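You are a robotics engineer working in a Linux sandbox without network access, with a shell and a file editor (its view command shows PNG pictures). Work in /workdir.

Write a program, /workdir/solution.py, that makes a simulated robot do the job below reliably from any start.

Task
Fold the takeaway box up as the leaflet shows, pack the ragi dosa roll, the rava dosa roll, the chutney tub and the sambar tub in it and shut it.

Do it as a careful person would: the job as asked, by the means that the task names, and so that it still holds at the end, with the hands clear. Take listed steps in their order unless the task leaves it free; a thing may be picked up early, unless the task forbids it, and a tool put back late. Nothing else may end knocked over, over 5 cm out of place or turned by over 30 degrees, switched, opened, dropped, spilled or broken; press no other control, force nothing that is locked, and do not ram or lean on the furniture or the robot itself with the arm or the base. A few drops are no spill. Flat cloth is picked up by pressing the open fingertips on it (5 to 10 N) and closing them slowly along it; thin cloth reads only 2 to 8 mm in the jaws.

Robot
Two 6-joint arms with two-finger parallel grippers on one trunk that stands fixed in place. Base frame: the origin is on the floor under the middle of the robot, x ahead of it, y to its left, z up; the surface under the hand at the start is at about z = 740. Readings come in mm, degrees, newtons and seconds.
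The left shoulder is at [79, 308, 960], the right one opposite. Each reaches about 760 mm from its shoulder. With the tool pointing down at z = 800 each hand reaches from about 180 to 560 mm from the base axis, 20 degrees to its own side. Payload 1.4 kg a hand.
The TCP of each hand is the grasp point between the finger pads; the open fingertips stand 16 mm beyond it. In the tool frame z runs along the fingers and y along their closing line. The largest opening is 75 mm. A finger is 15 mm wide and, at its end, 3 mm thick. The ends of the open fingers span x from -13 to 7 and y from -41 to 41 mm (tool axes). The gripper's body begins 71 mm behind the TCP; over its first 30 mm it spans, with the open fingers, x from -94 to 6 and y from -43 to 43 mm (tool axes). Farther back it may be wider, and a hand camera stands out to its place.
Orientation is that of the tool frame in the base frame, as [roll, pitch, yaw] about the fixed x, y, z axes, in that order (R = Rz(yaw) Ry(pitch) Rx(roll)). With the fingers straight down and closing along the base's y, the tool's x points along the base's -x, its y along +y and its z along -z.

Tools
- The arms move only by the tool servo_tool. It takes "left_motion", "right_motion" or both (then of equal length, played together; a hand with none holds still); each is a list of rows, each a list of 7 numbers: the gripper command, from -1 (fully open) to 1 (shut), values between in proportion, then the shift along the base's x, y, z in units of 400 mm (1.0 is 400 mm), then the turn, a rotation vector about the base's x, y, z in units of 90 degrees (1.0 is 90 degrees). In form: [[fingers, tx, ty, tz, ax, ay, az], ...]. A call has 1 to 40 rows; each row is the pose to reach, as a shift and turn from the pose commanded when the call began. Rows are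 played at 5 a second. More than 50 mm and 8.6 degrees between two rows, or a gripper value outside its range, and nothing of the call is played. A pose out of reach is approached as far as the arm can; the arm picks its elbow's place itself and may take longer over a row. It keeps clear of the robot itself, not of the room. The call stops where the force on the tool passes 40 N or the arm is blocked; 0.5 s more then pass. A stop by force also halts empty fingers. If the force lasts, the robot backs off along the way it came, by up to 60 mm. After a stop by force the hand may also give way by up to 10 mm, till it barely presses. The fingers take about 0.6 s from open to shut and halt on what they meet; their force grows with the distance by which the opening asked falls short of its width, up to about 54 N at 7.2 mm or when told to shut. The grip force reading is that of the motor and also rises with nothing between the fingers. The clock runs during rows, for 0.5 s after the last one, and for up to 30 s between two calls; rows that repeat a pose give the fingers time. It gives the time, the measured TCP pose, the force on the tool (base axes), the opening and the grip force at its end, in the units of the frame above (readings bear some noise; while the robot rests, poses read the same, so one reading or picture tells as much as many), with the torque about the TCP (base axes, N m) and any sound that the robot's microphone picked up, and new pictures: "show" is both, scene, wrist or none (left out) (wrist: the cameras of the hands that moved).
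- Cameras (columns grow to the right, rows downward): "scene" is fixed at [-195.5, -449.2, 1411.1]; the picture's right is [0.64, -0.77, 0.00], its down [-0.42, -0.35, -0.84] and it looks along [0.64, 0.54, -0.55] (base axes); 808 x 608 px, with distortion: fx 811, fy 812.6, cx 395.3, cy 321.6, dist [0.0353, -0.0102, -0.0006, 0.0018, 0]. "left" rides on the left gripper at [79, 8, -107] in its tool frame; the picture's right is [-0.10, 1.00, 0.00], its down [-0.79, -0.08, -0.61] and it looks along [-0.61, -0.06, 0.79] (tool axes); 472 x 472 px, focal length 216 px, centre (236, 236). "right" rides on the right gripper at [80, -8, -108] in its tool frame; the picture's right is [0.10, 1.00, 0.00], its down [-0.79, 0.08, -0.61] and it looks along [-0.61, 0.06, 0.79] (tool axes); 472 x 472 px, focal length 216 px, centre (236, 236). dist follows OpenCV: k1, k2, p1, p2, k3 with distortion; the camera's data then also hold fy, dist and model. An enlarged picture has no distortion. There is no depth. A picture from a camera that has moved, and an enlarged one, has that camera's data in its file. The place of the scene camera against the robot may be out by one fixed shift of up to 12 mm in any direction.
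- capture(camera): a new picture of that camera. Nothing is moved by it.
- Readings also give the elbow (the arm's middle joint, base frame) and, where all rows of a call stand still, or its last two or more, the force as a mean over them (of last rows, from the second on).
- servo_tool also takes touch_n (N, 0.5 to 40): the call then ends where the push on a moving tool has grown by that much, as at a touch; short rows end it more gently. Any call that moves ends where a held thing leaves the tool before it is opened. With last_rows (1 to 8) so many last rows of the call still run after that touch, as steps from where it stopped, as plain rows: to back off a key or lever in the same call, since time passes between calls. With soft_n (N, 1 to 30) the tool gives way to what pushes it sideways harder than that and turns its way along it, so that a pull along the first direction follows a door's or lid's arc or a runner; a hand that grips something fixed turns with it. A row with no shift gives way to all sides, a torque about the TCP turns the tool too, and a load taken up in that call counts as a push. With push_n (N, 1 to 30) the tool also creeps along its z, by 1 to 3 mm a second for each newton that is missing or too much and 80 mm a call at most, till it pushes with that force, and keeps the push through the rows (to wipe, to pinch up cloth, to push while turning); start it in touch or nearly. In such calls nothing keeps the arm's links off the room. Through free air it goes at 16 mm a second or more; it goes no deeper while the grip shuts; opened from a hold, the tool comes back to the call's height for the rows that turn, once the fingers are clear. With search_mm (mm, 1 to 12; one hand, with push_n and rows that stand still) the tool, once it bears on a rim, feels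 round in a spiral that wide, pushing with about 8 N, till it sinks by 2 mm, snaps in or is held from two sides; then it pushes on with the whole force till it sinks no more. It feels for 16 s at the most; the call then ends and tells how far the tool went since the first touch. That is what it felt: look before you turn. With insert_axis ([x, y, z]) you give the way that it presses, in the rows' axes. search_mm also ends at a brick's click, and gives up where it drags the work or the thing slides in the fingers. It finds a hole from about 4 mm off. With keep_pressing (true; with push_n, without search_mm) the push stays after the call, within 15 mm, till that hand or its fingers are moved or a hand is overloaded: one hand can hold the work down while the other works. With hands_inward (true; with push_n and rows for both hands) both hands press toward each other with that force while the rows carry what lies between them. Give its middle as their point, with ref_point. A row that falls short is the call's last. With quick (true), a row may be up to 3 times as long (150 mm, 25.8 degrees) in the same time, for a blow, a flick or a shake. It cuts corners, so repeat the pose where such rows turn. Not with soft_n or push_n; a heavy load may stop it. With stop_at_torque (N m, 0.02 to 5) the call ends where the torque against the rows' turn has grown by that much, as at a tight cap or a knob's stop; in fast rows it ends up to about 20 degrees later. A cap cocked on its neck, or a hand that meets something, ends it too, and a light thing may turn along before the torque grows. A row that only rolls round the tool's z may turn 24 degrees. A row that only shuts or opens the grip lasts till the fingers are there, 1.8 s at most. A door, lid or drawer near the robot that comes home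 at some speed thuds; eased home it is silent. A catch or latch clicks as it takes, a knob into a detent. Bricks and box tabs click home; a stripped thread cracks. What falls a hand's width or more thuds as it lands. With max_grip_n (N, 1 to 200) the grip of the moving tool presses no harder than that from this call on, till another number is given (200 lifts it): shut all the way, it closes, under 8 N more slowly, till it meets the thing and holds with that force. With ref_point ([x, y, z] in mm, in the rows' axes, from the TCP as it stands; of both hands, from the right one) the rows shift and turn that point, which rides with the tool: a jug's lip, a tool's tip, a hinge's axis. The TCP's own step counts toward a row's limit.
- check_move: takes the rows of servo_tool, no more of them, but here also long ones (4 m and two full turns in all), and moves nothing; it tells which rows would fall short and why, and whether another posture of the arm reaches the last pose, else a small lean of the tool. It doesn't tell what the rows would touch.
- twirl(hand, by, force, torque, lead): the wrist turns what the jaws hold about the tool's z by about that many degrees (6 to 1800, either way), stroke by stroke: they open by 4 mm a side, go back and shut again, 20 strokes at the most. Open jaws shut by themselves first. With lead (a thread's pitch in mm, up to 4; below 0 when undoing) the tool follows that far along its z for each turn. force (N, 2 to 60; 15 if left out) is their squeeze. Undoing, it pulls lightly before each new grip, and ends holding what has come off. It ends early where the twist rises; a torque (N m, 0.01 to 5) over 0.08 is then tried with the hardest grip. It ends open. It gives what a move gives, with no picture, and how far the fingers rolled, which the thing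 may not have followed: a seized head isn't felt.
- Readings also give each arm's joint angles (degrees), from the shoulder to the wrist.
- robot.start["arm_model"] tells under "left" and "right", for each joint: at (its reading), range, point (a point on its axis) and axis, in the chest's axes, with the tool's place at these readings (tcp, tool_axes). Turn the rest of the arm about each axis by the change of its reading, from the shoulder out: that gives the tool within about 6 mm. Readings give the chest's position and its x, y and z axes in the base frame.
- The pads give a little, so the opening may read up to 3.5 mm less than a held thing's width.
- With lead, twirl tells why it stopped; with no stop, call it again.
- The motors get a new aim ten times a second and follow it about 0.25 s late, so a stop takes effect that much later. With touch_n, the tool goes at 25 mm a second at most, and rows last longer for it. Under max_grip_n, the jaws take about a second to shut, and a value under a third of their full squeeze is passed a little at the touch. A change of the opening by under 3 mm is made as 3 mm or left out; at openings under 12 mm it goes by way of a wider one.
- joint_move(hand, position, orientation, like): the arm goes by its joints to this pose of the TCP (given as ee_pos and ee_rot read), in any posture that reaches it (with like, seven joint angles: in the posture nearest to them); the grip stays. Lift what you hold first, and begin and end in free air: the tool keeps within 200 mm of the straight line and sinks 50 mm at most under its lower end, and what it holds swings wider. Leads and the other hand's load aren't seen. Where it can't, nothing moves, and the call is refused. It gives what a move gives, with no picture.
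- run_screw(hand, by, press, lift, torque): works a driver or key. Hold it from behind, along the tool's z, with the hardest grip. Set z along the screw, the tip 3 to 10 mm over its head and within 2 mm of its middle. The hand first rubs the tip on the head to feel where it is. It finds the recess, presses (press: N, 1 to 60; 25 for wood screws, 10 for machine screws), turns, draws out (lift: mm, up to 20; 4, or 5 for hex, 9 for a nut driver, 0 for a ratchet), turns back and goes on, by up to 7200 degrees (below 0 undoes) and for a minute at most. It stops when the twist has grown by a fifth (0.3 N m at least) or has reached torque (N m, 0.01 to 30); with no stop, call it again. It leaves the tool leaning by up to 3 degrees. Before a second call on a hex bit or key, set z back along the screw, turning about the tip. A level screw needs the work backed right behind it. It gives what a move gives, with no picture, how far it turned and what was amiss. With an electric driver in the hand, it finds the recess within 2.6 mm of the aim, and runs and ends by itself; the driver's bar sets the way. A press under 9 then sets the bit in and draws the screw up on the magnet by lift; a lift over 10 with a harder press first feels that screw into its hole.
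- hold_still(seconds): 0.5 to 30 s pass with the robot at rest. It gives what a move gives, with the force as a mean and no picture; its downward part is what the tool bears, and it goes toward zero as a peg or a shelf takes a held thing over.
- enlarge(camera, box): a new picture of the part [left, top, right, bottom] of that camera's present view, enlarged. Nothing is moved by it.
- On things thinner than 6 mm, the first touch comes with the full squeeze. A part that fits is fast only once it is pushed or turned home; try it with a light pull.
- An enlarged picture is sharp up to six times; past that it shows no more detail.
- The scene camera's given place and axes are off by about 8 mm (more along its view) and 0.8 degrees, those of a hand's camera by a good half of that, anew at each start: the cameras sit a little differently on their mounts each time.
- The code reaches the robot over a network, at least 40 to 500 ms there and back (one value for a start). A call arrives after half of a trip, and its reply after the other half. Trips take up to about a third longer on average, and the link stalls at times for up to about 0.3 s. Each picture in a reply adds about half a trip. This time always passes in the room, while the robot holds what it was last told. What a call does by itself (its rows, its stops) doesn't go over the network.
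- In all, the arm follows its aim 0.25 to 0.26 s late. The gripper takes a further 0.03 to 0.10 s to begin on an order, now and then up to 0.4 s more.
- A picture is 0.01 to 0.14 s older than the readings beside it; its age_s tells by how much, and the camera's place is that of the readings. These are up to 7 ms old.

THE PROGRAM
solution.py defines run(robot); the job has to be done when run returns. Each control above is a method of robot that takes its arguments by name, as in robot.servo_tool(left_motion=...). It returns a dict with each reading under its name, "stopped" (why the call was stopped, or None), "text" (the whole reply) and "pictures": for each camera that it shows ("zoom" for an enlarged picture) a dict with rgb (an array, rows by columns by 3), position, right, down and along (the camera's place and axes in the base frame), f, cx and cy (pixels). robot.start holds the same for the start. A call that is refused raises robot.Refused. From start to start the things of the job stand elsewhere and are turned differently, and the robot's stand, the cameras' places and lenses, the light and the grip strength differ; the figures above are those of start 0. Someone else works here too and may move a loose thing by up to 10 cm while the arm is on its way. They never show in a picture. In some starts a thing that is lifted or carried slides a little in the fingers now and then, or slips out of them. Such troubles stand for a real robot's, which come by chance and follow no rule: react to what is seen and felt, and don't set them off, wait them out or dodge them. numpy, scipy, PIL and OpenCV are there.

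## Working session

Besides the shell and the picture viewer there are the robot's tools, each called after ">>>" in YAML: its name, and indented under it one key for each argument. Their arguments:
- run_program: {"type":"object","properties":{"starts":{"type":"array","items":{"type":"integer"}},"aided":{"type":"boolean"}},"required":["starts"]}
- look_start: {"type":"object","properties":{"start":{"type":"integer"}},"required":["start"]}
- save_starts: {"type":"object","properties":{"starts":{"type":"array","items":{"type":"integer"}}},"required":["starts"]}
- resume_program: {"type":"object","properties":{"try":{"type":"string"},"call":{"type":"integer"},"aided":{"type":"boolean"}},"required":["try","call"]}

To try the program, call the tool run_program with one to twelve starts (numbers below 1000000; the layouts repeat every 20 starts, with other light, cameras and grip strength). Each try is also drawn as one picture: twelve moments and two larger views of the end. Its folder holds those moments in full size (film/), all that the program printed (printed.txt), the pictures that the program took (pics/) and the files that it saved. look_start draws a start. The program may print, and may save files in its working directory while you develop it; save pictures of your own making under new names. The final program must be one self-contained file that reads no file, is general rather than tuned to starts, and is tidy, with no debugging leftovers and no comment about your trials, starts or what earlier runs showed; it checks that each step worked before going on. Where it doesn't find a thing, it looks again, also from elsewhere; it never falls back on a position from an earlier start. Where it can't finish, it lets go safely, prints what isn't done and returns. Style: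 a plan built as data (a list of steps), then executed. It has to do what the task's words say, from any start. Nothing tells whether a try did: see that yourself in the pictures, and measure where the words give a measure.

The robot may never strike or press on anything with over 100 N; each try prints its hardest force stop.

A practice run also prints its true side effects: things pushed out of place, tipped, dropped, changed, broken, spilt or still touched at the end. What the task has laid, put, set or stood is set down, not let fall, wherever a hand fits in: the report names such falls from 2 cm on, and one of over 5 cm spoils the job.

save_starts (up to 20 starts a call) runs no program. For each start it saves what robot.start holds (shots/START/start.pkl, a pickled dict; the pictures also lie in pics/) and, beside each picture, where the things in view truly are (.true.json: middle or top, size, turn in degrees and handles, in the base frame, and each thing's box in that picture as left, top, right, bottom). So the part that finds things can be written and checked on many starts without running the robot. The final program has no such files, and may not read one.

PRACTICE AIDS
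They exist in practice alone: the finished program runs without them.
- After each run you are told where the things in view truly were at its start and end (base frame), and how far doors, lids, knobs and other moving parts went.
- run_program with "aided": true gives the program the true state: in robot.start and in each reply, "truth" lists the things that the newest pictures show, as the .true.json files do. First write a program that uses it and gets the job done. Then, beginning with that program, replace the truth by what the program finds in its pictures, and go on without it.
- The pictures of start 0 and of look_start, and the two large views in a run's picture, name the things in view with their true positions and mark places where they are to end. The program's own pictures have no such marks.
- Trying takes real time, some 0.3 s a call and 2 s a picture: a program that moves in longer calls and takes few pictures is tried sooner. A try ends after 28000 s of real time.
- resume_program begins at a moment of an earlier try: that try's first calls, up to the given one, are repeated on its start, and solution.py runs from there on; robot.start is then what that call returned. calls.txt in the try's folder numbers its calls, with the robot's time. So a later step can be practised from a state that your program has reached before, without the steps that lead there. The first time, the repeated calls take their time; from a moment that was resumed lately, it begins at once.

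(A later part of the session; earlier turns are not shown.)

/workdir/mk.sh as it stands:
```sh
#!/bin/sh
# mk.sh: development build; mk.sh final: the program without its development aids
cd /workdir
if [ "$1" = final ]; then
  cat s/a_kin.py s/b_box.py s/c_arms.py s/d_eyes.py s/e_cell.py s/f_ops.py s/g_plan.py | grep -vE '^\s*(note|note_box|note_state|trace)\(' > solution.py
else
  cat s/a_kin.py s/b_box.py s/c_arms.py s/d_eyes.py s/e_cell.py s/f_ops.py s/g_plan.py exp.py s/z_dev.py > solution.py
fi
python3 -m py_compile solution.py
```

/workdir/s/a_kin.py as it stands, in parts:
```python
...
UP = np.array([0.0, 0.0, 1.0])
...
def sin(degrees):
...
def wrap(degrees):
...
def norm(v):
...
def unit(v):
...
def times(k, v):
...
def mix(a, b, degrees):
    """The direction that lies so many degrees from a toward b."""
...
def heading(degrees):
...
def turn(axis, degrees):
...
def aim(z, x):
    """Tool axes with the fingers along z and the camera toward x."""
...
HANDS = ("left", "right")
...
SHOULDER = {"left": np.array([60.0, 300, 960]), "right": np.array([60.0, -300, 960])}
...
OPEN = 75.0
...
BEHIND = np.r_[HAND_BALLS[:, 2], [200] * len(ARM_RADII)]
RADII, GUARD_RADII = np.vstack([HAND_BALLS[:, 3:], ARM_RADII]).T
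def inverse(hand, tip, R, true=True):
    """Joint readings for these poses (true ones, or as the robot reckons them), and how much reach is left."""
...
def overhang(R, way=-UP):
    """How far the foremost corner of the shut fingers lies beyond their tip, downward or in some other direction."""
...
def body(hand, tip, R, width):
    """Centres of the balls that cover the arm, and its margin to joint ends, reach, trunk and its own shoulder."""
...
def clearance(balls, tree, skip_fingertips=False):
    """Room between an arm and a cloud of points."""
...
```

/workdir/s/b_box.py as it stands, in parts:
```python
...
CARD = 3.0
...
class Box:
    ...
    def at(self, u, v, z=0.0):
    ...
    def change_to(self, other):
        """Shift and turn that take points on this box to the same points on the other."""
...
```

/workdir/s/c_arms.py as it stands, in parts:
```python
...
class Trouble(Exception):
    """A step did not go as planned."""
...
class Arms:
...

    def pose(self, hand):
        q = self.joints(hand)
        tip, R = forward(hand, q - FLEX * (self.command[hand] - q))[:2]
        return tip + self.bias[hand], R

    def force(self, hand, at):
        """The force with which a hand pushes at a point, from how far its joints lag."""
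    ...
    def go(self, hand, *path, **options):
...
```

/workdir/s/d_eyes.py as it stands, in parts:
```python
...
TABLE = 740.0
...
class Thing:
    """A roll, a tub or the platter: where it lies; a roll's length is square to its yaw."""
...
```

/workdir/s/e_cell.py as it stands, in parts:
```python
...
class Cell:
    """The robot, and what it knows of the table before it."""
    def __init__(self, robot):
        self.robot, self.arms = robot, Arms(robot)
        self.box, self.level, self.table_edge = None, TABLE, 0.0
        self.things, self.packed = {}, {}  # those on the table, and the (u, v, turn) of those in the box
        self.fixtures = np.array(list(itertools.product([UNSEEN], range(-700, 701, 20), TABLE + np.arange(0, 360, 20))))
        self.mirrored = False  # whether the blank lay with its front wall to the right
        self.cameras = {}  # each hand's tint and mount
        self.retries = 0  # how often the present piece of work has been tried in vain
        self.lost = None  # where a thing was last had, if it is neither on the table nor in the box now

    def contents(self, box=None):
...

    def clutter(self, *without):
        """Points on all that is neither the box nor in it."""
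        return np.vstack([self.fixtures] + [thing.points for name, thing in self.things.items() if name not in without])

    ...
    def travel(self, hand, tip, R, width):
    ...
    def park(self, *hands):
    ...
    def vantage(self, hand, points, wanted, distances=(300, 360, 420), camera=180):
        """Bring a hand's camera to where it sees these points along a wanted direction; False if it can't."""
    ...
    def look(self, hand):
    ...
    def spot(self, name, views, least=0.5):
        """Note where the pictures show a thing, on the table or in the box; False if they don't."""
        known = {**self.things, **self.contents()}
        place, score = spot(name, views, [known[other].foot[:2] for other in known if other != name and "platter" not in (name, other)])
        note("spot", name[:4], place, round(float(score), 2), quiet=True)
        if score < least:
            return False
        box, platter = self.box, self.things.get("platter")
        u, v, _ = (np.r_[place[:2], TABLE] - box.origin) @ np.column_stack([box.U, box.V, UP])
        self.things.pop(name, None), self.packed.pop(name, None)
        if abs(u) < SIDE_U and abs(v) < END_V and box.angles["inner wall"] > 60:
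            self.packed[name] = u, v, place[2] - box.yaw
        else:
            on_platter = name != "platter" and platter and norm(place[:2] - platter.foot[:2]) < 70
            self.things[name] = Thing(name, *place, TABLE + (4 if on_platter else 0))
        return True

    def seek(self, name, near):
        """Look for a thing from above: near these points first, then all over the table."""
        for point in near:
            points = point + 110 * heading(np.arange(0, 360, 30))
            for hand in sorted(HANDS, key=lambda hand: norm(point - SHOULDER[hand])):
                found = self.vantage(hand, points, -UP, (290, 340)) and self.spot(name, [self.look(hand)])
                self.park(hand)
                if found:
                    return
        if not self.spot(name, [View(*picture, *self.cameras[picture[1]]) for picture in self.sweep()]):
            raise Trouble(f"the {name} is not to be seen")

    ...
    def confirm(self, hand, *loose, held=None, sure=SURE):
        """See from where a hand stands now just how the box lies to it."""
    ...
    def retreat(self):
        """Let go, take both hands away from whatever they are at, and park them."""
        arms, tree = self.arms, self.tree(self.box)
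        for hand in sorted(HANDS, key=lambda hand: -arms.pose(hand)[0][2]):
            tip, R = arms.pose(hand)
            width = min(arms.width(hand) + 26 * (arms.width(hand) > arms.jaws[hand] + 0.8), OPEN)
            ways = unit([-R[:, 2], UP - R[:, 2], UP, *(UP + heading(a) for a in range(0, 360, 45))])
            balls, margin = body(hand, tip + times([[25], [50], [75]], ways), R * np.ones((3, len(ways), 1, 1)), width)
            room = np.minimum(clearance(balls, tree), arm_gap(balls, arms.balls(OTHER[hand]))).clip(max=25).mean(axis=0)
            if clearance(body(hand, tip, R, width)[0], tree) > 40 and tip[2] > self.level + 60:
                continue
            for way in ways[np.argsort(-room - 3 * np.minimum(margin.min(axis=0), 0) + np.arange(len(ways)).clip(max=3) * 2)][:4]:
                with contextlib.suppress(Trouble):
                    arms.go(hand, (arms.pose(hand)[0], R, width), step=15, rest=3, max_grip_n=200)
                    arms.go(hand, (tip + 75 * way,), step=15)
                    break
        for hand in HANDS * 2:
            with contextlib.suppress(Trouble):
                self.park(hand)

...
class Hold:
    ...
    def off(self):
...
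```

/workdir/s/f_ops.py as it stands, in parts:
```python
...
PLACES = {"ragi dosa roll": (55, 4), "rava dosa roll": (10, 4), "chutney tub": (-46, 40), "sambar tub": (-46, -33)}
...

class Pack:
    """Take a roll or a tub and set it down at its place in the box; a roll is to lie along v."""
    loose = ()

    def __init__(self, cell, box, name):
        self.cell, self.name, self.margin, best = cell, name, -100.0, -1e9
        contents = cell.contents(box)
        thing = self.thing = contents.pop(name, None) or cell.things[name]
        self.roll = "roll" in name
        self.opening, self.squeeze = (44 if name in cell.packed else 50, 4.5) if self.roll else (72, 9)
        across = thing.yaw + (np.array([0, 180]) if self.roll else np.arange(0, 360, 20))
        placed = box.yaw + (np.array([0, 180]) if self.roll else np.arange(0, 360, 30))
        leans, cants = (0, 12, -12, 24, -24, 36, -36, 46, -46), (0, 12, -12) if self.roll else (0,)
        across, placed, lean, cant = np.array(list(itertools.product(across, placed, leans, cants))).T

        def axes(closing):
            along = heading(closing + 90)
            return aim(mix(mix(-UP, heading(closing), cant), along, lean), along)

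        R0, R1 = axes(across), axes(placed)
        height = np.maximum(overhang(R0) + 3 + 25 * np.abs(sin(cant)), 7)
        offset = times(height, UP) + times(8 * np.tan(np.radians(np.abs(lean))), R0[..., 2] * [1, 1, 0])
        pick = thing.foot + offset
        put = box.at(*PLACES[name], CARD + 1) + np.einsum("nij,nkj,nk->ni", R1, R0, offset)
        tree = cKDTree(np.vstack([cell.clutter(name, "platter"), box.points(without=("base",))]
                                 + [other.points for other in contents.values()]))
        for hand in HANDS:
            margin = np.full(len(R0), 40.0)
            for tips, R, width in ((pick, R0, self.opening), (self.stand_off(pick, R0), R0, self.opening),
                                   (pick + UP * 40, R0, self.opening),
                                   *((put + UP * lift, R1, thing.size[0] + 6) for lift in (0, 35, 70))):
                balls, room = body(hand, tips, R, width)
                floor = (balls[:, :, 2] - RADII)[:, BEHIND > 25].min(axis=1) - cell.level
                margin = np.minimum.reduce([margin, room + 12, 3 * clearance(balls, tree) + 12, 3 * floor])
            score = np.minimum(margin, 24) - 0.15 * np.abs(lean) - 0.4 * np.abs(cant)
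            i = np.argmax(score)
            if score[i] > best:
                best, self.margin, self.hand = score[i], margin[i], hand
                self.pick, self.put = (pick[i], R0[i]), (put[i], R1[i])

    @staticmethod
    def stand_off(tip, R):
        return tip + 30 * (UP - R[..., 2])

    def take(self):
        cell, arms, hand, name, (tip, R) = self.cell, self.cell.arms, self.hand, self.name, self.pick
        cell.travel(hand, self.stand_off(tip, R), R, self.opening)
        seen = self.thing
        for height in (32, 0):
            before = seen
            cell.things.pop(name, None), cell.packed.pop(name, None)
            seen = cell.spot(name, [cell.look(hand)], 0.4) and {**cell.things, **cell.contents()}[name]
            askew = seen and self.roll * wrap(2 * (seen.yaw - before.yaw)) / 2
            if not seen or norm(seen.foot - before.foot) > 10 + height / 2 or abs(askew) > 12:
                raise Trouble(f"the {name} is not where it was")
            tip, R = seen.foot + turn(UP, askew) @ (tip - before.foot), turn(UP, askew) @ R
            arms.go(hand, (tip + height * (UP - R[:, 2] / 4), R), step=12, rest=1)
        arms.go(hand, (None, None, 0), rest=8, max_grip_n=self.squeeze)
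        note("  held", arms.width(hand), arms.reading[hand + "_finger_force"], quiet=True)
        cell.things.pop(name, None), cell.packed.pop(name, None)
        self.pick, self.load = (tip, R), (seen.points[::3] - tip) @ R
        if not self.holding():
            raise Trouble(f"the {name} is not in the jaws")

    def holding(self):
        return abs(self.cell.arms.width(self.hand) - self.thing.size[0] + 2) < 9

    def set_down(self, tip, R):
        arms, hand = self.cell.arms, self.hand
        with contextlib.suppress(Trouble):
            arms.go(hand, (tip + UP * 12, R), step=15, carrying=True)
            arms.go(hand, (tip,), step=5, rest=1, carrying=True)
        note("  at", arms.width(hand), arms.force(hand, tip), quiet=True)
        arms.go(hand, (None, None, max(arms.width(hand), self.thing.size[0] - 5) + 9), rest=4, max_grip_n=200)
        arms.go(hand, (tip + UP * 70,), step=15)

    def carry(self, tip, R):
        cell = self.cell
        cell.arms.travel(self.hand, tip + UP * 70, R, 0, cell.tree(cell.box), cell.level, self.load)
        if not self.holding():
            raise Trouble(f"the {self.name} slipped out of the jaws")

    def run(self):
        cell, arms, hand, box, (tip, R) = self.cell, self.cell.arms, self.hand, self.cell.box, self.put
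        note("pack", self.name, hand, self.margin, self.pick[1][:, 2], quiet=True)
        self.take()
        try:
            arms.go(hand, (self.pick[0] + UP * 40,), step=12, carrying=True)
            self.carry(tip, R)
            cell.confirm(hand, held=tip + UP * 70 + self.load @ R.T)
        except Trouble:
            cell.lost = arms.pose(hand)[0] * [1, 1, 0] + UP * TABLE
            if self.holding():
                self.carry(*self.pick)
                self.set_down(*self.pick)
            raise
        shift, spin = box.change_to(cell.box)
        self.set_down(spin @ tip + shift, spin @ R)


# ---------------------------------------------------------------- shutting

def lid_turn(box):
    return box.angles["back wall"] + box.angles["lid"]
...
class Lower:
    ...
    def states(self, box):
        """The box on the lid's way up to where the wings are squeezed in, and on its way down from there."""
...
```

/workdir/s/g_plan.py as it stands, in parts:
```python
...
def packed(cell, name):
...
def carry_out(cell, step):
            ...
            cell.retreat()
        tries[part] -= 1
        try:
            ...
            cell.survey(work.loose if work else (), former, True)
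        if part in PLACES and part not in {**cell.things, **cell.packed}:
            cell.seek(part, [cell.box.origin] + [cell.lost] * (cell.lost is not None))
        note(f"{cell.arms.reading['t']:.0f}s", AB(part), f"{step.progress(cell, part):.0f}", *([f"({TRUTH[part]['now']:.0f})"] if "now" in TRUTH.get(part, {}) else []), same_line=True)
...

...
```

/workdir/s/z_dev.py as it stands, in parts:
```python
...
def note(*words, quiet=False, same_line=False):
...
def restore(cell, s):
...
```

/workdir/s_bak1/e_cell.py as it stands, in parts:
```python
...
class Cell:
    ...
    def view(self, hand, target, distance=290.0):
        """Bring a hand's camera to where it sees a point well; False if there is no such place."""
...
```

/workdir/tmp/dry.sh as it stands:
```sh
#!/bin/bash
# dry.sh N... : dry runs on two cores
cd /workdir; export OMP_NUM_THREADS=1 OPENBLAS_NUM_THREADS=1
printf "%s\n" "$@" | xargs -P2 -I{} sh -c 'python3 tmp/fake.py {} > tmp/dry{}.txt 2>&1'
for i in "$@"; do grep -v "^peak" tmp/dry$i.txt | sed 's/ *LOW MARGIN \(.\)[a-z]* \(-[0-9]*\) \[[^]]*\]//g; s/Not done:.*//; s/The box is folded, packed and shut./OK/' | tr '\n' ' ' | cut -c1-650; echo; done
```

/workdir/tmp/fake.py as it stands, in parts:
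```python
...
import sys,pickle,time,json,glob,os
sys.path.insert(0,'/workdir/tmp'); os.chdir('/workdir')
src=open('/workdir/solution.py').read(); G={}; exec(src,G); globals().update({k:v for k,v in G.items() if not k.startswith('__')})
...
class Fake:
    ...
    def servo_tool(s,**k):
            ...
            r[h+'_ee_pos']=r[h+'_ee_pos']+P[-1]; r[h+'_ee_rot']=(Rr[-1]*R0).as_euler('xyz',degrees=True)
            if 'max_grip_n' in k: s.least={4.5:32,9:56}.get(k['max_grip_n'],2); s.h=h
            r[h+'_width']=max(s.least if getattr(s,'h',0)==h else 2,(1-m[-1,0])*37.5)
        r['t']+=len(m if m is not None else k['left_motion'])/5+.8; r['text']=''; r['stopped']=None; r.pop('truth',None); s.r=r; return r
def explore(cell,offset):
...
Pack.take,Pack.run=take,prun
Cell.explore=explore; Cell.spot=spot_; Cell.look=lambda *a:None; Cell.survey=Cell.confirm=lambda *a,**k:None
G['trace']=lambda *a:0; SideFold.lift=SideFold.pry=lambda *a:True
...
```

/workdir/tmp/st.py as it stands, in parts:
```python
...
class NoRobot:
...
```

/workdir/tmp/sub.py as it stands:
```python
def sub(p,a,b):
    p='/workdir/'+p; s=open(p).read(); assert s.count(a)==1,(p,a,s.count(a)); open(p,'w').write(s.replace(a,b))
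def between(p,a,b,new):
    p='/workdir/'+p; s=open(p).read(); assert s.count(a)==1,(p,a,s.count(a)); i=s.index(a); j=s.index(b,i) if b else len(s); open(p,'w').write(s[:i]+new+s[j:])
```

```bash
cd /workdir; cat > tmp/p2.py <<'E'
import sys; sys.path.insert(0,'/workdir/tmp')
from sub import *
between('s/f_ops.py','''class Pack:''','''

# ---------------------------------------------------------------- shutting''','''class Pack:
    """Take a roll or a tub and set it down at its place in the box; a roll is to lie along v."""
    loose = ()

    def __init__(self, cell, box, name):
        self.cell, self.name, self.margin, best = cell, name, -100.0, -1e9
        contents = cell.contents(box)
        thing = self.thing = contents.pop(name, None) or cell.things[name]
        self.roll = "roll" in name
        # The jaws never shut on a roll so far as to dent it.
        self.opening, self.closed, self.squeeze = (44 if name in cell.packed else 50, 25.7, 4.5) if self.roll else (72, 0, 9)
        across = thing.yaw + (np.array([0, 180]) if self.roll else np.arange(0, 360, 20))
        placed = box.yaw + (np.array([0, 180]) if self.roll else np.arange(0, 360, 30))
        cants, asides = ((0, 12, -12), (0, 22, -22)) if self.roll else ((0,), (0,))
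        leans = (0, 12, -12, 24, -24, 36, -36, 46, -46)
        across, placed, lean, cant, aside = np.array(list(itertools.product(across, placed, leans, cants, asides))).T

        def axes(closing):
            along = heading(closing + 90)
            return aim(mix(mix(-UP, heading(closing), cant), along, lean), along)

        R0, R1 = axes(across), axes(placed)
        height = np.maximum(overhang(R0) + 3 + 25 * np.abs(sin(cant)), 7)
        offset = times(height, UP) + times(8 * np.tan(np.radians(np.abs(lean))), R0[..., 2] * [1, 1, 0])
        offset += times(aside, heading(across + 90))
        pick = thing.foot + offset
        put = box.at(*PLACES[name], CARD + 1) + np.einsum("nij,nkj,nk->ni", R1, R0, offset)
        tree = cKDTree(np.vstack([cell.clutter(name, "platter"), box.points(without=("base",))]
                                 + [other.points for other in contents.values()]))
        for hand in HANDS:
            margin = inverse(hand, pick, R0)[1] + 4
            for tips, R, width in ((pick, R0, self.opening), (self.stand_off(pick, R0), R0, self.opening),
                                   (pick + UP * 40, R0, self.opening),
                                   *((put + UP * lift, R1, thing.size[0] + 6) for lift in (0, 35, 70))):
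                balls, room = body(hand, tips, R, width)
                floor = (balls[:, :, 2] - RADII)[:, BEHIND > 25].min(axis=1) - cell.level
                margin = np.minimum.reduce([margin, room + 12, 3 * clearance(balls, tree) + 12, 3 * floor])
            score = np.minimum(margin, 24) - 0.15 * np.abs(lean) - 0.4 * np.abs(cant) - 0.35 * np.abs(aside)
            i = np.argmax(score)
            if score[i] > best:
                best, self.margin, self.hand = score[i], margin[i], hand
                self.pick, self.put_axes = (pick[i], R0[i]), R1[i]

    @staticmethod
    def stand_off(tip, R):
        return tip + 30 * (UP - R[..., 2])

    def sight(self, tolerance):
        """Correct the thing's place and the grip by the hand's camera; along a low line of sight that tells little."""
        cell, before, (tip, R), view = self.cell, self.thing, self.pick, self.cell.look(self.hand)
        cell.forget(self.name, before.foot)
        if not cell.spot(self.name, [view], 0.4):
            raise Trouble(f"the {self.name} is not where it was")
        seen = cell.loads()[self.name]
        cell.forget(self.name, seen.foot)
        ray, shift = unit(seen.foot + UP * seen.size[2] - view.eye), seen.foot - before.foot
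        ahead = unit(ray * [1, 1, 0])
        shift -= ahead * np.clip(shift @ ahead, -26, 26) * max(1 - (ray[2] / sin(55)) ** 2, 0)
        askew = self.roll * wrap(2 * (seen.yaw - before.yaw)) / 2
        if norm(shift) > tolerance or abs(askew) > 12:
            raise Trouble(f"the {self.name} is not where it was")
        foot, spin = before.foot + shift, turn(UP, askew)
        tip, R = foot + spin @ (tip - before.foot), spin @ R
        nearer = unit(R[:, 0] * [1, 1, 0]) * np.sign(R[:2, 0] @ (SHOULDER[self.hand] - tip)[:2])
        tips = [tip + nearer * k for k in range(0, 25 if self.roll else 10, 3) if inverse(self.hand, tip + nearer * k, R)[1] > 5]
        if not tips:
            raise Trouble(f"the {self.name} is out of reach")
        self.thing, self.pick = Thing(self.name, *foot[:2], seen.yaw, foot[2]), (tips[0], R)
        return self.pick

    def take(self):
        arms, hand = self.cell.arms, self.hand
        self.cell.travel(hand, self.stand_off(*self.pick), self.pick[1], self.opening)
        for height in (32, 0):
            tip, R = self.sight(10 + height / 2)
            arms.go(hand, (tip + height * (UP - R[:, 2] / 4), R), step=12, rest=1)
        arms.go(hand, (None, None, self.thing.size[0] + 2), rest=2)
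        arms.go(hand, (None, None, self.closed), rest=7, max_grip_n=self.squeeze)
        note("  held %.1f %.1f" % (arms.width(hand), arms.grip(hand)), quiet=True)
        self.load = (self.thing.points[::3] - tip) @ R
        if not self.holding():
            raise Trouble(f"the {self.name} is not in the jaws")

    def holding(self):
        return self.cell.arms.grip(self.hand) > 1 and abs(self.cell.arms.width(self.hand) - self.thing.size[0] + 2) < 9

    def set_down(self, tip, R):
        arms, hand = self.cell.arms, self.hand
        with contextlib.suppress(Trouble):
            arms.go(hand, (tip + UP * 12, R), step=15, carrying=True)
            arms.go(hand, (tip,), step=5, rest=1, carrying=True)
        note("  at %.1f %.1f" % (arms.width(hand), arms.grip(hand)), arms.force(hand, tip), quiet=True)
        arms.go(hand, (None, None, max(arms.width(hand), self.thing.size[0] - 5) + 9), rest=4, max_grip_n=200)
        arms.go(hand, (tip + UP * 70,), step=15)

    def carry(self, tip, R):
        cell = self.cell
        cell.arms.travel(self.hand, tip + UP * 70, R, self.closed, cell.tree(cell.box), cell.level, self.load)
        if not self.holding():
            raise Trouble(f"the {self.name} slipped out of the jaws")

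    def run(self):
        cell, arms, hand, box, R = self.cell, self.cell.arms, self.hand, self.cell.box, self.put_axes
        note("pack", self.name, hand, self.margin, self.pick[1][:, 2], self.pick[0] - self.thing.foot, quiet=True)
        self.take()
        tip = box.at(*PLACES[self.name], CARD + 1) + R @ self.pick[1].T @ (self.pick[0] - self.thing.foot)
        try:
            arms.go(hand, (self.pick[0] + UP * 40,), step=12, carrying=True)
            self.carry(tip, R)
            cell.confirm(hand, held=tip + UP * 70 + self.load @ R.T)
        except Trouble:
            if self.holding():
                self.carry(*self.pick)
                self.set_down(*self.pick)
            else:
                cell.forget(self.name, arms.pose(hand)[0])
            raise
        cell.forget(self.name, box.origin)
        shift, spin = box.change_to(cell.box)
        self.set_down(spin @ tip + shift, spin @ R)
''')
sub('s/c_arms.py','''    def pose(self, hand):''','''    def grip(self, hand):
        return self.reading[hand + "_finger_force"]

    def pose(self, hand):''')
sub('s/e_cell.py','''        self.lost = None  # where a thing was last had, if it is neither on the table nor in the box now
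''','''        self.last_had = None  # where to look first for a thing that is neither among those on the table nor in the box
''')
sub('s/e_cell.py','''    def clutter(self, *without):''','''    def loads(self):
        return {**self.things, **self.contents()}

    def forget(self, name, place):
        self.things.pop(name, None), self.packed.pop(name, None)
        self.last_had = np.r_[place[:2], TABLE]

    def clutter(self, *without):''')
sub('s/e_cell.py','''        known = {**self.things, **self.contents()}
''','''        known = self.loads()
''')
between('s/e_cell.py','''    def seek(self, name, near):''','''        if not self.spot(name, [View''','''    def seek(self, name):
        """Look for a thing from above: where it was last had, then all over the table."""
        points = self.last_had + 110 * heading(np.arange(0, 360, 30))
        for hand in sorted(HANDS, key=lambda hand: norm(self.last_had - SHOULDER[hand])):
            found = self.vantage(hand, points, -UP, (290, 340)) and self.spot(name, [self.look(hand)])
            self.park(hand)
            if found:
                return
''')
sub('s/g_plan.py','''        if part in PLACES and part not in {**cell.things, **cell.packed}:
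            cell.seek(part, [cell.box.origin] + [cell.lost] * (cell.lost is not None))''','''        if part in PLACES and part not in cell.loads():
            cell.seek(part)''')
sub('s/e_cell.py','''26 * (arms.width(hand) > arms.jaws[hand] + 0.8), OPEN)''','''26 * (arms.grip(hand) > 1 and arms.width(hand) > 0.8), OPEN)''')
sub('tmp/fake.py','''s.least={4.5:32,9:56}''','''s.least={4.5:27,9:56}''')
sub('tmp/fake.py','''        r['t']+=''','''            r[h+'_finger_force']=5.0*(r[h+'_width']>(1-m[-1,0])*37.5+0.3)
        r['t']+=''')
sub('tmp/fake.py','''Cell.look=lambda *a:None;''','''Cell.look=lambda *a:type('V',(),{'eye':np.array([0,0,2000.])});''')
E
python3 tmp/p2.py; ./mk.sh
cat > tmp/packs.py <<'E'
import sys; sys.path.insert(0,'/workdir/tmp')
from st import *
np.set_printoptions(precision=2,suppress=True,linewidth=200)
for run in sys.argv[1:]:
    run=run.split('/')[-1]; seen=set(); out=[]
    try: S=states(run)
    except Exception: continue
    for n,tag,s in S:
        if tag.startswith('pack') and tag not in seen:
            seen.add(tag); cell=Cell(NoRobot())
            try: restore(cell,s)
            except KeyError: continue
            name=tag[9:]
            if name not in cell.things: continue
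            t=time.time(); w=Pack(cell,cell.box,name); off=w.pick[0]-w.thing.foot
            out.append('%s %s m%.0f r%.0f tilt%.0f off%.0f'%(name[:4],w.hand[0],w.margin,inverse(w.hand,*w.pick)[1],np.degrees(np.arccos(-w.pick[1][2,2])),norm(off[:2])))
    print(run[-7:],' | '.join(out))
E
python3 tmp/packs.py runs/082_* runs/074_*
```

```text
start40 ragi r m22 r129 tilt0 off0 | rava r m14 r116 tilt12 off0 | chut l m28 r212 tilt0 off0 | samb l m29 r89 tilt0 off0
start41 ragi r m20 r64 tilt0 off0 | rava r m25 r58 tilt12 off0 | chut l m24 r20 tilt12 off0 | samb l m28 r232 tilt0 off0
start44 ragi r m30 r39 tilt27 off2 | rava r m29 r26 tilt17 off0 | chut l m48 r195 tilt0 off0 | samb l m27 r96 tilt0 off0
start45 
start46 ragi r m20 r190 tilt0 off0 | rava r m18 r222 tilt12 off0 | chut l m39 r100 tilt0 off0 | samb l m29 r100 tilt0 off0
start48 ragi r m24 r97 tilt17 off0 | rava r m24 r151 tilt12 off0 | chut l m42 r189 tilt0 off0 | samb l m26 r44 tilt0 off0
start49 ragi r m33 r239 tilt12 off0 | rava r m29 r300 tilt12 off0 | chut l m41 r63 tilt0 off0 | samb l m27 r23 tilt24 off1
start50 ragi r m26 r22 tilt27 off2 | rava r m29 r39 tilt27 off2 | chut l m25 r141 tilt0 off0 | samb l m8 r4 tilt36 off3
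start52 ragi r m35 r38 tilt38 off4 | rava r m7 r3 tilt38 off4
start53 ragi r m19 r15 tilt24 off1 | rava r m27 r56 tilt38 off4 | chut l m44 r189 tilt0 off0 | samb l m25 r23 tilt24 off1
start55 ragi r m19 r29 tilt0 off0 | rava r m26 r27 tilt17 off0 | chut l m45 r180 tilt0 off0 | samb l m25 r23 tilt24 off1
start57 ragi r m38 r281 tilt12 off0 | rava r m15 r217 tilt12 off0 | chut l m35 r255 tilt0 off0 | samb l m29 r71 tilt0 off0
start21 
start22 ragi r m29 r82 tilt12 off0 | rava r m22 r71 tilt12 off0 | chut l m43 r102 tilt0 off0 | samb l m29 r174 tilt0 off0
start23 ragi r m33 r303 tilt17 off0 | rava r m25 r222 tilt12 off0 | chut l m16 r217 tilt24 off1 | samb l m24 r40 tilt12 off0
start24 ragi r m20 r30 tilt12 off0 | rava r m15 r25 tilt17 off0 | chut l m39 r192 tilt0 off0 | samb l m24 r97 tilt0 off0
start27 ragi r m22 r18 tilt12 off0 | rava r m25 r120 tilt17 off0 | chut l m31 r222 tilt0 off0 | samb l m16 r17 tilt24 off1
start29 ragi r m25 r242 tilt17 off0 | rava r m13 r295 tilt12 off0
start31 ragi r m29 r198 tilt17 off0 | rava r m26 r193 tilt17 off0 | chut l m30 r153 tilt0 off0 | samb l m26 r23 tilt0 off0
start33 ragi r m22 r53 tilt36 off3 | rava r m14 r21 tilt27 off2 | chut l m32 r188 tilt0 off0 | samb l m24 r23 tilt24 off1
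start34 ragi r m32 r116 tilt17 off0 | rava r m18 r87 tilt12 off0 | chut l m17 r269 tilt24 off1 | samb l m26 r213 tilt0 off0
start36 ragi r m21 r230 tilt0 off0 | rava r m9 r243 tilt0 off0 | chut l m15 r320 tilt12 off0 | samb l m23 r27 tilt0 off0
start38 ragi r m36 r106 tilt12 off0 | rava r m15 r236 tilt12 off0 | chut l m40 r175 tilt0 off0 | samb l m29 r30 tilt0 off0
start39 ragi r m20 r233 tilt12 off0 | rava r m20 r243 tilt12 off0 | chut l m31 r72 tilt0 off0 | samb l m27 r261 tilt0 off0
```

```bash
cd /workdir; cat > tmp/pk2.py <<'E'
import sys; sys.path.insert(0,'/workdir/tmp')
from st import *
np.set_printoptions(precision=0,suppress=True,linewidth=200)
run,name=sys.argv[1],[n for n in PLACES if n.startswith(sys.argv[2])][0]
s=[s for n,tag,s in states(run) if tag=='pack the '+name][0]; cell=Cell(NoRobot()); restore(cell,s); box=cell.box
thing=cell.things[name]; roll='roll' in name; print(thing.foot,thing.yaw,box.place,{k:v.foot for k,v in cell.things.items()})
hand='right' if thing.foot[1]<0 else 'left'
across = thing.yaw + (np.array([0, 180]) if roll else np.arange(0, 360, 20))
placed = box.yaw + (np.array([0, 180]) if roll else np.arange(0, 360, 30))
cants, asides = ((0, 12, -12,18,-18), (0, 22, -22,11,-11)) if roll else ((0,), (0,))
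leans = (0, 12, -12, 24, -24, 30,-30,36, -36, 41,-41,46, -46,52,-52)
across, placed, lean, cant, aside = np.array(list(itertools.product(across, placed, leans, cants, asides))).T
def axes(closing):
    along = heading(closing + 90)
    return aim(mix(mix(-UP, heading(closing), cant), along, lean), along)
R0, R1 = axes(across), axes(placed)
height = np.maximum(overhang(R0) + 3 + 25 * np.abs(sin(cant)), 7)
offset = times(height, UP) + times(8 * np.tan(np.radians(np.abs(lean))), R0[..., 2] * [1, 1, 0])+times(aside, heading(across + 90))
pick = thing.foot + offset
put = box.at(*PLACES[name], CARD + 1) + np.einsum("nij,nkj,nk->ni", R1, R0, offset)
tree = cKDTree(np.vstack([cell.clutter(name, "platter"), box.points(without=("base",))]+ [o.points for o in cell.contents().values()]))
cols=[inverse(hand,pick,R0)[1]+4]
for tips,R,w in ((pick,R0,50 if roll else 72),(put,R1,thing.size[0]+6),(put+UP*70,R1,thing.size[0]+6)):
    balls,room=body(hand,tips,R,w); floor=(balls[:,:,2]-RADII)[:,BEHIND>25].min(axis=1)-740
    cols+=[room+12,3*clearance(balls,tree)+12,3*floor]
C=np.array(cols).T; m=C.min(1)
for i in np.argsort(-m)[:14]: print(np.array([across[i],placed[i],lean[i],cant[i],aside[i]]),C[i])
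print('pick only'); m=C[:,:4].min(1)
for i in np.argsort(-m)[:40:4]: print(np.array([across[i],placed[i],lean[i],cant[i],aside[i]]),C[i])
E
python3 tmp/pk2.py 082_start52 rava; python3 tmp/pk2.py 082_start50 samb
```

```text
[ 708. -278.  744.] 133.0 [362.  -3. 270.] {'sambar tub': array([345., 561., 740.]), 'platter': array([ 682., -254.,  740.]), 'rava dosa roll': array([ 708., -278.,  744.]), 'chutney tub': array([633., 579., 740.])}
[133. 450. -36. -18.   0.] [ 23.  31. 147.  85.  39.  15.  90.  33. 147. 300.]
[133. 450. -36. -18. -11.] [ 15.  23. 147.  85.  49.  16.  90.  44. 147. 300.]
[133. 450. -30. -18.  11.] [ 14.  22. 147.  89.  29.  15.  95.  27. 147. 305.]
[133. 450. -30. -18.  22.] [ 22.  30. 147.  89.  18.  14.  95.  16. 147. 305.]
[133. 450. -41. -18. -11.] [ 27.  35. 147.  80.  51.  14.  85.  41. 147. 295.]
[133. 450. -36. -18.  11.] [ 31.  39. 147.  85.  29.  14.  90.  22. 147. 300.]
[133. 450. -41. -18.   0.] [ 35.  43. 147.  80.  41.  13.  85.  30. 147. 295.]
[133. 450. -41. -18.  11.] [ 43.  51. 147.  80.  31.  12.  85.  19. 147. 295.]
[133. 450. -41. -12. -11.] [ 13.  21. 147.  82.  51.  12.  86.  41. 147. 296.]
[133. 450. -36. -12.  11.] [ 15.  23. 147.  87.  29.  12.  91.  22. 147. 301.]
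[133. 450. -46. -18. -11.] [ 38.  46. 147.  66.  52.  12.  66.  40. 143. 276.]
[133. 450. -36. -18.  22.] [ 39.  47. 147.  85.  19.  13.  90.  11. 147. 300.]
[133. 450. -46. -18.   0.] [ 46.  54. 147.  66.  41.  11.  66.  29. 147. 276.]
[133. 450. -41. -12.   0.] [ 20.  28. 147.  82.  42.  11.  86.  30. 147. 296.]
pick only
[133. 270. -46. -18.  22.] [  61.   69.  147.   66.  -88. -135.   66.  -88.  -51.  276.]
[133. 270. -41. -18.  22.] [  51.   59.  147.   80.  -81. -113.   85.  -81.  -56.  295.]
[133. 270. -46. -18.   0.] [ 46.  54. 147.  66. -85. -96.  66. -85.  -6. 276.]
[133. 450. -46. -12.  11.] [ 40.  48. 147.  60.  30.   8.  60.  18. 147. 270.]
[133. 450. -46. -18. -11.] [ 38.  46. 147.  66.  52.  12.  66.  40. 143. 276.]
[133. 270. -41. -18.   0.] [ 35.  43. 147.  80. -78. -45.  85. -78. -16. 295.]
[133. 450. -36. -18.  11.] [ 31.  39. 147.  85.  29.  14.  90.  22. 147. 300.]
[133. 450. -41. -12.  11.] [ 28.  36. 147.  82.  31.  10.  86.  19. 147. 296.]
[133. 450. -46. -12. -11.] [ 25.  33. 147.  60.  52.  10.  60.  40. 138. 270.]
[133. 270. -52. -18.   0.] [  57.   65.  147.   24.  -94. -101.   24.  -94.  -25.  234.]
[660. 527. 740.] 0.0 [387.  -5. 270.] {'sambar tub': array([660., 527., 740.]), 'platter': array([ 599., -308.,  740.])}
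[120. 360. -36.   0.   0.] [  8.  16. 147.  76. 110.   8.  88. 118. 111. 298.]
[100. 360. -36.   0.   0.] [  8.  16. 147.  76. 110.   8.  88. 118. 111. 298.]
[ 80. 360. -41.   0.   0.] [ 10.  18. 147.  69. 104.   5.  81. 111. 112. 291.]
[140. 360. -41.   0.   0.] [ 12.  20. 147.  69. 104.   5.  81. 111. 112. 291.]
[120. 360. -41.   0.   0.] [ 27.  35. 147.  69. 104.   5.  81. 111. 112. 291.]
[100. 360. -41.   0.   0.] [ 26.  34. 147.  69. 104.   5.  81. 111. 112. 291.]
[120. 450. -46.   0.   0.] [ 44.  52. 147.  33.  29.   5.  45.  17.  95. 255.]
[140. 450. -46.   0.   0.] [ 27.  35. 147.  33.  29.   5.  45.  17.  95. 255.]
[100. 450. -46.   0.   0.] [ 44.  52. 147.  33.  29.   5.  45.  17.  95. 255.]
[ 80. 450. -46.   0.   0.] [ 25.  33. 147.  33.  29.   5.  45.  17.  95. 255.]
[100. 450. -41.   0.   0.] [ 26.  34. 147.  69.  31.   5.  81.  19.  95. 291.]
[ 80. 450. -41.   0.   0.] [ 10.  18. 147.  69.  31.   5.  81.  19.  95. 291.]
[140. 450. -41.   0.   0.] [ 12.  20. 147.  69.  31.   5.  81.  19.  95. 291.]
[120. 450. -41.   0.   0.] [ 27.  35. 147.  69.  31.   5.  81.  19.  95. 291.]
pick only
[100. 270. -46.   0.   0.] [ 44.  52. 147.  33. -67. -62.  45. -67.  34. 255.]
[120. 600. -46.   0.   0.] [  44.   52.  147.   33. -104.  -31.   45. -104.   47.  255.]
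[100. 420. -46.   0.   0.] [ 44.  52. 147.  33.  39.  -5.  45.  36. 101. 255.]
[100. 540. -46.   0.   0.] [ 44.  52. 147.  33. -48. -55.  45. -48. 103. 255.]
[100. 360. -46.   0.   0.] [ 44.  52. 147.  33.  98.  -2.  45. 105. 112. 255.]
[100. 330. -46.   0.   0.] [ 44.  52. 147.  33.  56.  -6.  45.  56.  69. 255.]
[140. 390. -46.   0.   0.] [ 27.  35. 147.  33.  63.  -6.  45.  78. 121. 255.]
[140. 450. -46.   0.   0.] [ 27.  35. 147.  33.  29.   5.  45.  17.  95. 255.]
[140. 300. -46.   0.   0.] [ 27.  35. 147.  33. -17.  -9.  45. -17.  -2. 255.]
[120. 540. -41.   0.   0.] [ 27.  35. 147.  69. -42. -59.  81. -42. 111. 291.]
```

```bash
cd /workdir; cat > tmp/p3.py <<'E'
import sys; sys.path.insert(0,'/workdir/tmp')
from sub import *
between('s/f_ops.py','''        cants, asides = ''','''
        def axes(closing)''','''        leans, cants = (0, 12, -12, 24, -24, 33, -33, 40, -40, 46, -46), (0, 12, -12) if self.roll else (0,)
        across, placed, lean, cant = np.array(list(itertools.product(across, placed, leans, cants))).T
''')
sub('s/f_ops.py','''        offset += times(aside, heading(across + 90))
''','')
sub('s/f_ops.py',''' - 0.35 * np.abs(aside)''','')
sub('s/f_ops.py','''margin = inverse(hand, pick, R0)[1] + 4''','''margin = 1.5 * inverse(hand, pick, R0)[1] - 12''')
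E
python3 tmp/p3.py; ./mk.sh; python3 tmp/packs.py runs/082_start5[0235] runs/074_start{27,33,36} runs/072_start1[02]; tmp/dry.sh 0 5 8 10 12 17
```

```text
start50 ragi r m31 r59 tilt35 off3 | rava r m29 r39 tilt27 off2 | chut l m25 r141 tilt0 off0 | samb l m5 r19 tilt40 off4
start52 ragi r m32 r29 tilt35 off3 | rava r m9 r14 tilt41 off4
start53 ragi r m30 r35 tilt41 off4 | rava r m28 r46 tilt35 off3 | chut l m44 r189 tilt0 off0 | samb l m25 r32 tilt24 off1
start55 ragi r m19 r29 tilt0 off0 | rava r m26 r27 tilt17 off0 | chut l m45 r180 tilt0 off0 | samb l m22 r23 tilt24 off1
start27 ragi r m24 r34 tilt24 off1 | rava r m25 r120 tilt17 off0 | chut l m31 r222 tilt0 off0 | samb l m16 r25 tilt24 off1
start33 ragi r m22 r44 tilt33 off3 | rava r m14 r21 tilt27 off2 | chut l m32 r188 tilt0 off0 | samb l m24 r31 tilt24 off1
start36 ragi r m21 r230 tilt0 off0 | rava r m9 r243 tilt0 off0 | chut l m15 r320 tilt12 off0 | samb l m23 r27 tilt0 off0
start10 ragi r m29 r28 tilt27 off2 | rava r m29 r43 tilt27 off2 | chut l m32 r145 tilt0 off0 | samb l m7 r20 tilt40 off4
start12 ragi r m20 r30 tilt35 off3 | chut l m4 r19 tilt33 off3 | samb l m28 r161 tilt0 off0
== 0 rs 24 ->370,100,158 | rs 18 | ls 14 ->350,100,160 |rfe 30 | lfe 29 | lfe 30 |lbe 22 | lbe 24 | rbe 16 ->390,240,180 | rbe 17 ->390,40,150 | fw 15 ->350,20,160 | fw 19 | fw 19 | bw 16 ->370,200,170 | rlw 17 ->365,0,260 | llw 14 ->365,-40,280 | lf 21 | rdr 25 | rdr 28 | ct 36 | st 30 | l 23 ->385,0,268 | l 24 | OK    calls 546 cpu 48 

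== 5 rs 32 | ls 15 ->350,60,170 |lbe 33 ->390,40,180 | lfe 31 | rfe 30 | rfe 30 | rbe 20 | rbe 24 | fw 32 | fw 32 | fw 32 | bw 26 ->390,100,180 | llw 14 ->365,0,280 | rlw 14 ->365,40,260 | lf 18 |rdr 25 | rdr 26 | ct 47 | st 25 | l 27 | l 25 | OK    calls 500 cpu 46 

== 8 ls 28 ->390,-40,17 | ls 33 | rs 15 ->350,-60,10 |rbe 33 ->390,-40,0 | rfe 31 | lfe 30 | lfe 30 | lbe 20 | lbe 24 | fw 24 ->390,-40,-10 | fw 28 | fw 28 | bw 26 ->390,-100,0 | llw 17 ->365,0,-80 | rlw 14 ->365,40,-100 | lf 18 |rdr 25 | rdr 28 | ct 44 | st 30 | l 26 ->385,0,-88 | l 24 | OK    calls 520 cpu 46 

== 10 rs 15 ->410,40,147 | ls 15 |rs 20 ->430,40,150 | lbe 33 ->370,40,180 | lfe 32 | rfe 26 ->390,40,170 | rfe 30 | rbe 20 ->410,40,170 | rbe 20 | fw 26 | fw 26 | fw 26 | bw 26 ->390,100,180 | llw 14 ->405,0,280 | rlw 19 ->405,20,250 | lf 20 | rdr 27 | rdr 26 | ct 42 | st 12 | l 23 ->385,0,268 | l 24 | OK    calls 531 cpu 158 

== 12 rs 15 ->410,40,178 | rs 19 | ls 15 ->350,60,170 |lbe 33 ->390,40,180 | lfe 31 | rfe 30 | rfe 30 | rbe 20 | rbe 24 | fw 32 | fw 32 | fw 32 | bw 26 ->390,100,180 | rlw 17 ->365,0,260 | llw 15 ->365,-40,280 | lf 21 | rdr 43 | rdr 23 | ct 13 | st 30 | l 23 ->385,0,268 | l 24 | OK    calls 512 cpu 206 

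== 17 ls 28 ->390,-60,20 | ls 32 | rs 15 ->350,-60,10 |rfe 32 | rbe 34 | lfe 19 | lfe 31 | lbe 16 ->390,-60,0 | lbe 25 | fw 30 | fw 30 | fw 30 | bw 20 | llw 17 ->365,0,-80 | rlw 18 ->365,40,-100 | lf 21 | rdr 25 | rdr 28 | ct 44 | st 30 | l 23 ->385,0,-88 | l 16 | OK    calls 504 cpu 42 
```

```bash
cd /workdir; rm -rf s_bak7; cp -r s s_bak7; wc -c exp.py; ./mk.sh
```

```text
0 exp.py
```

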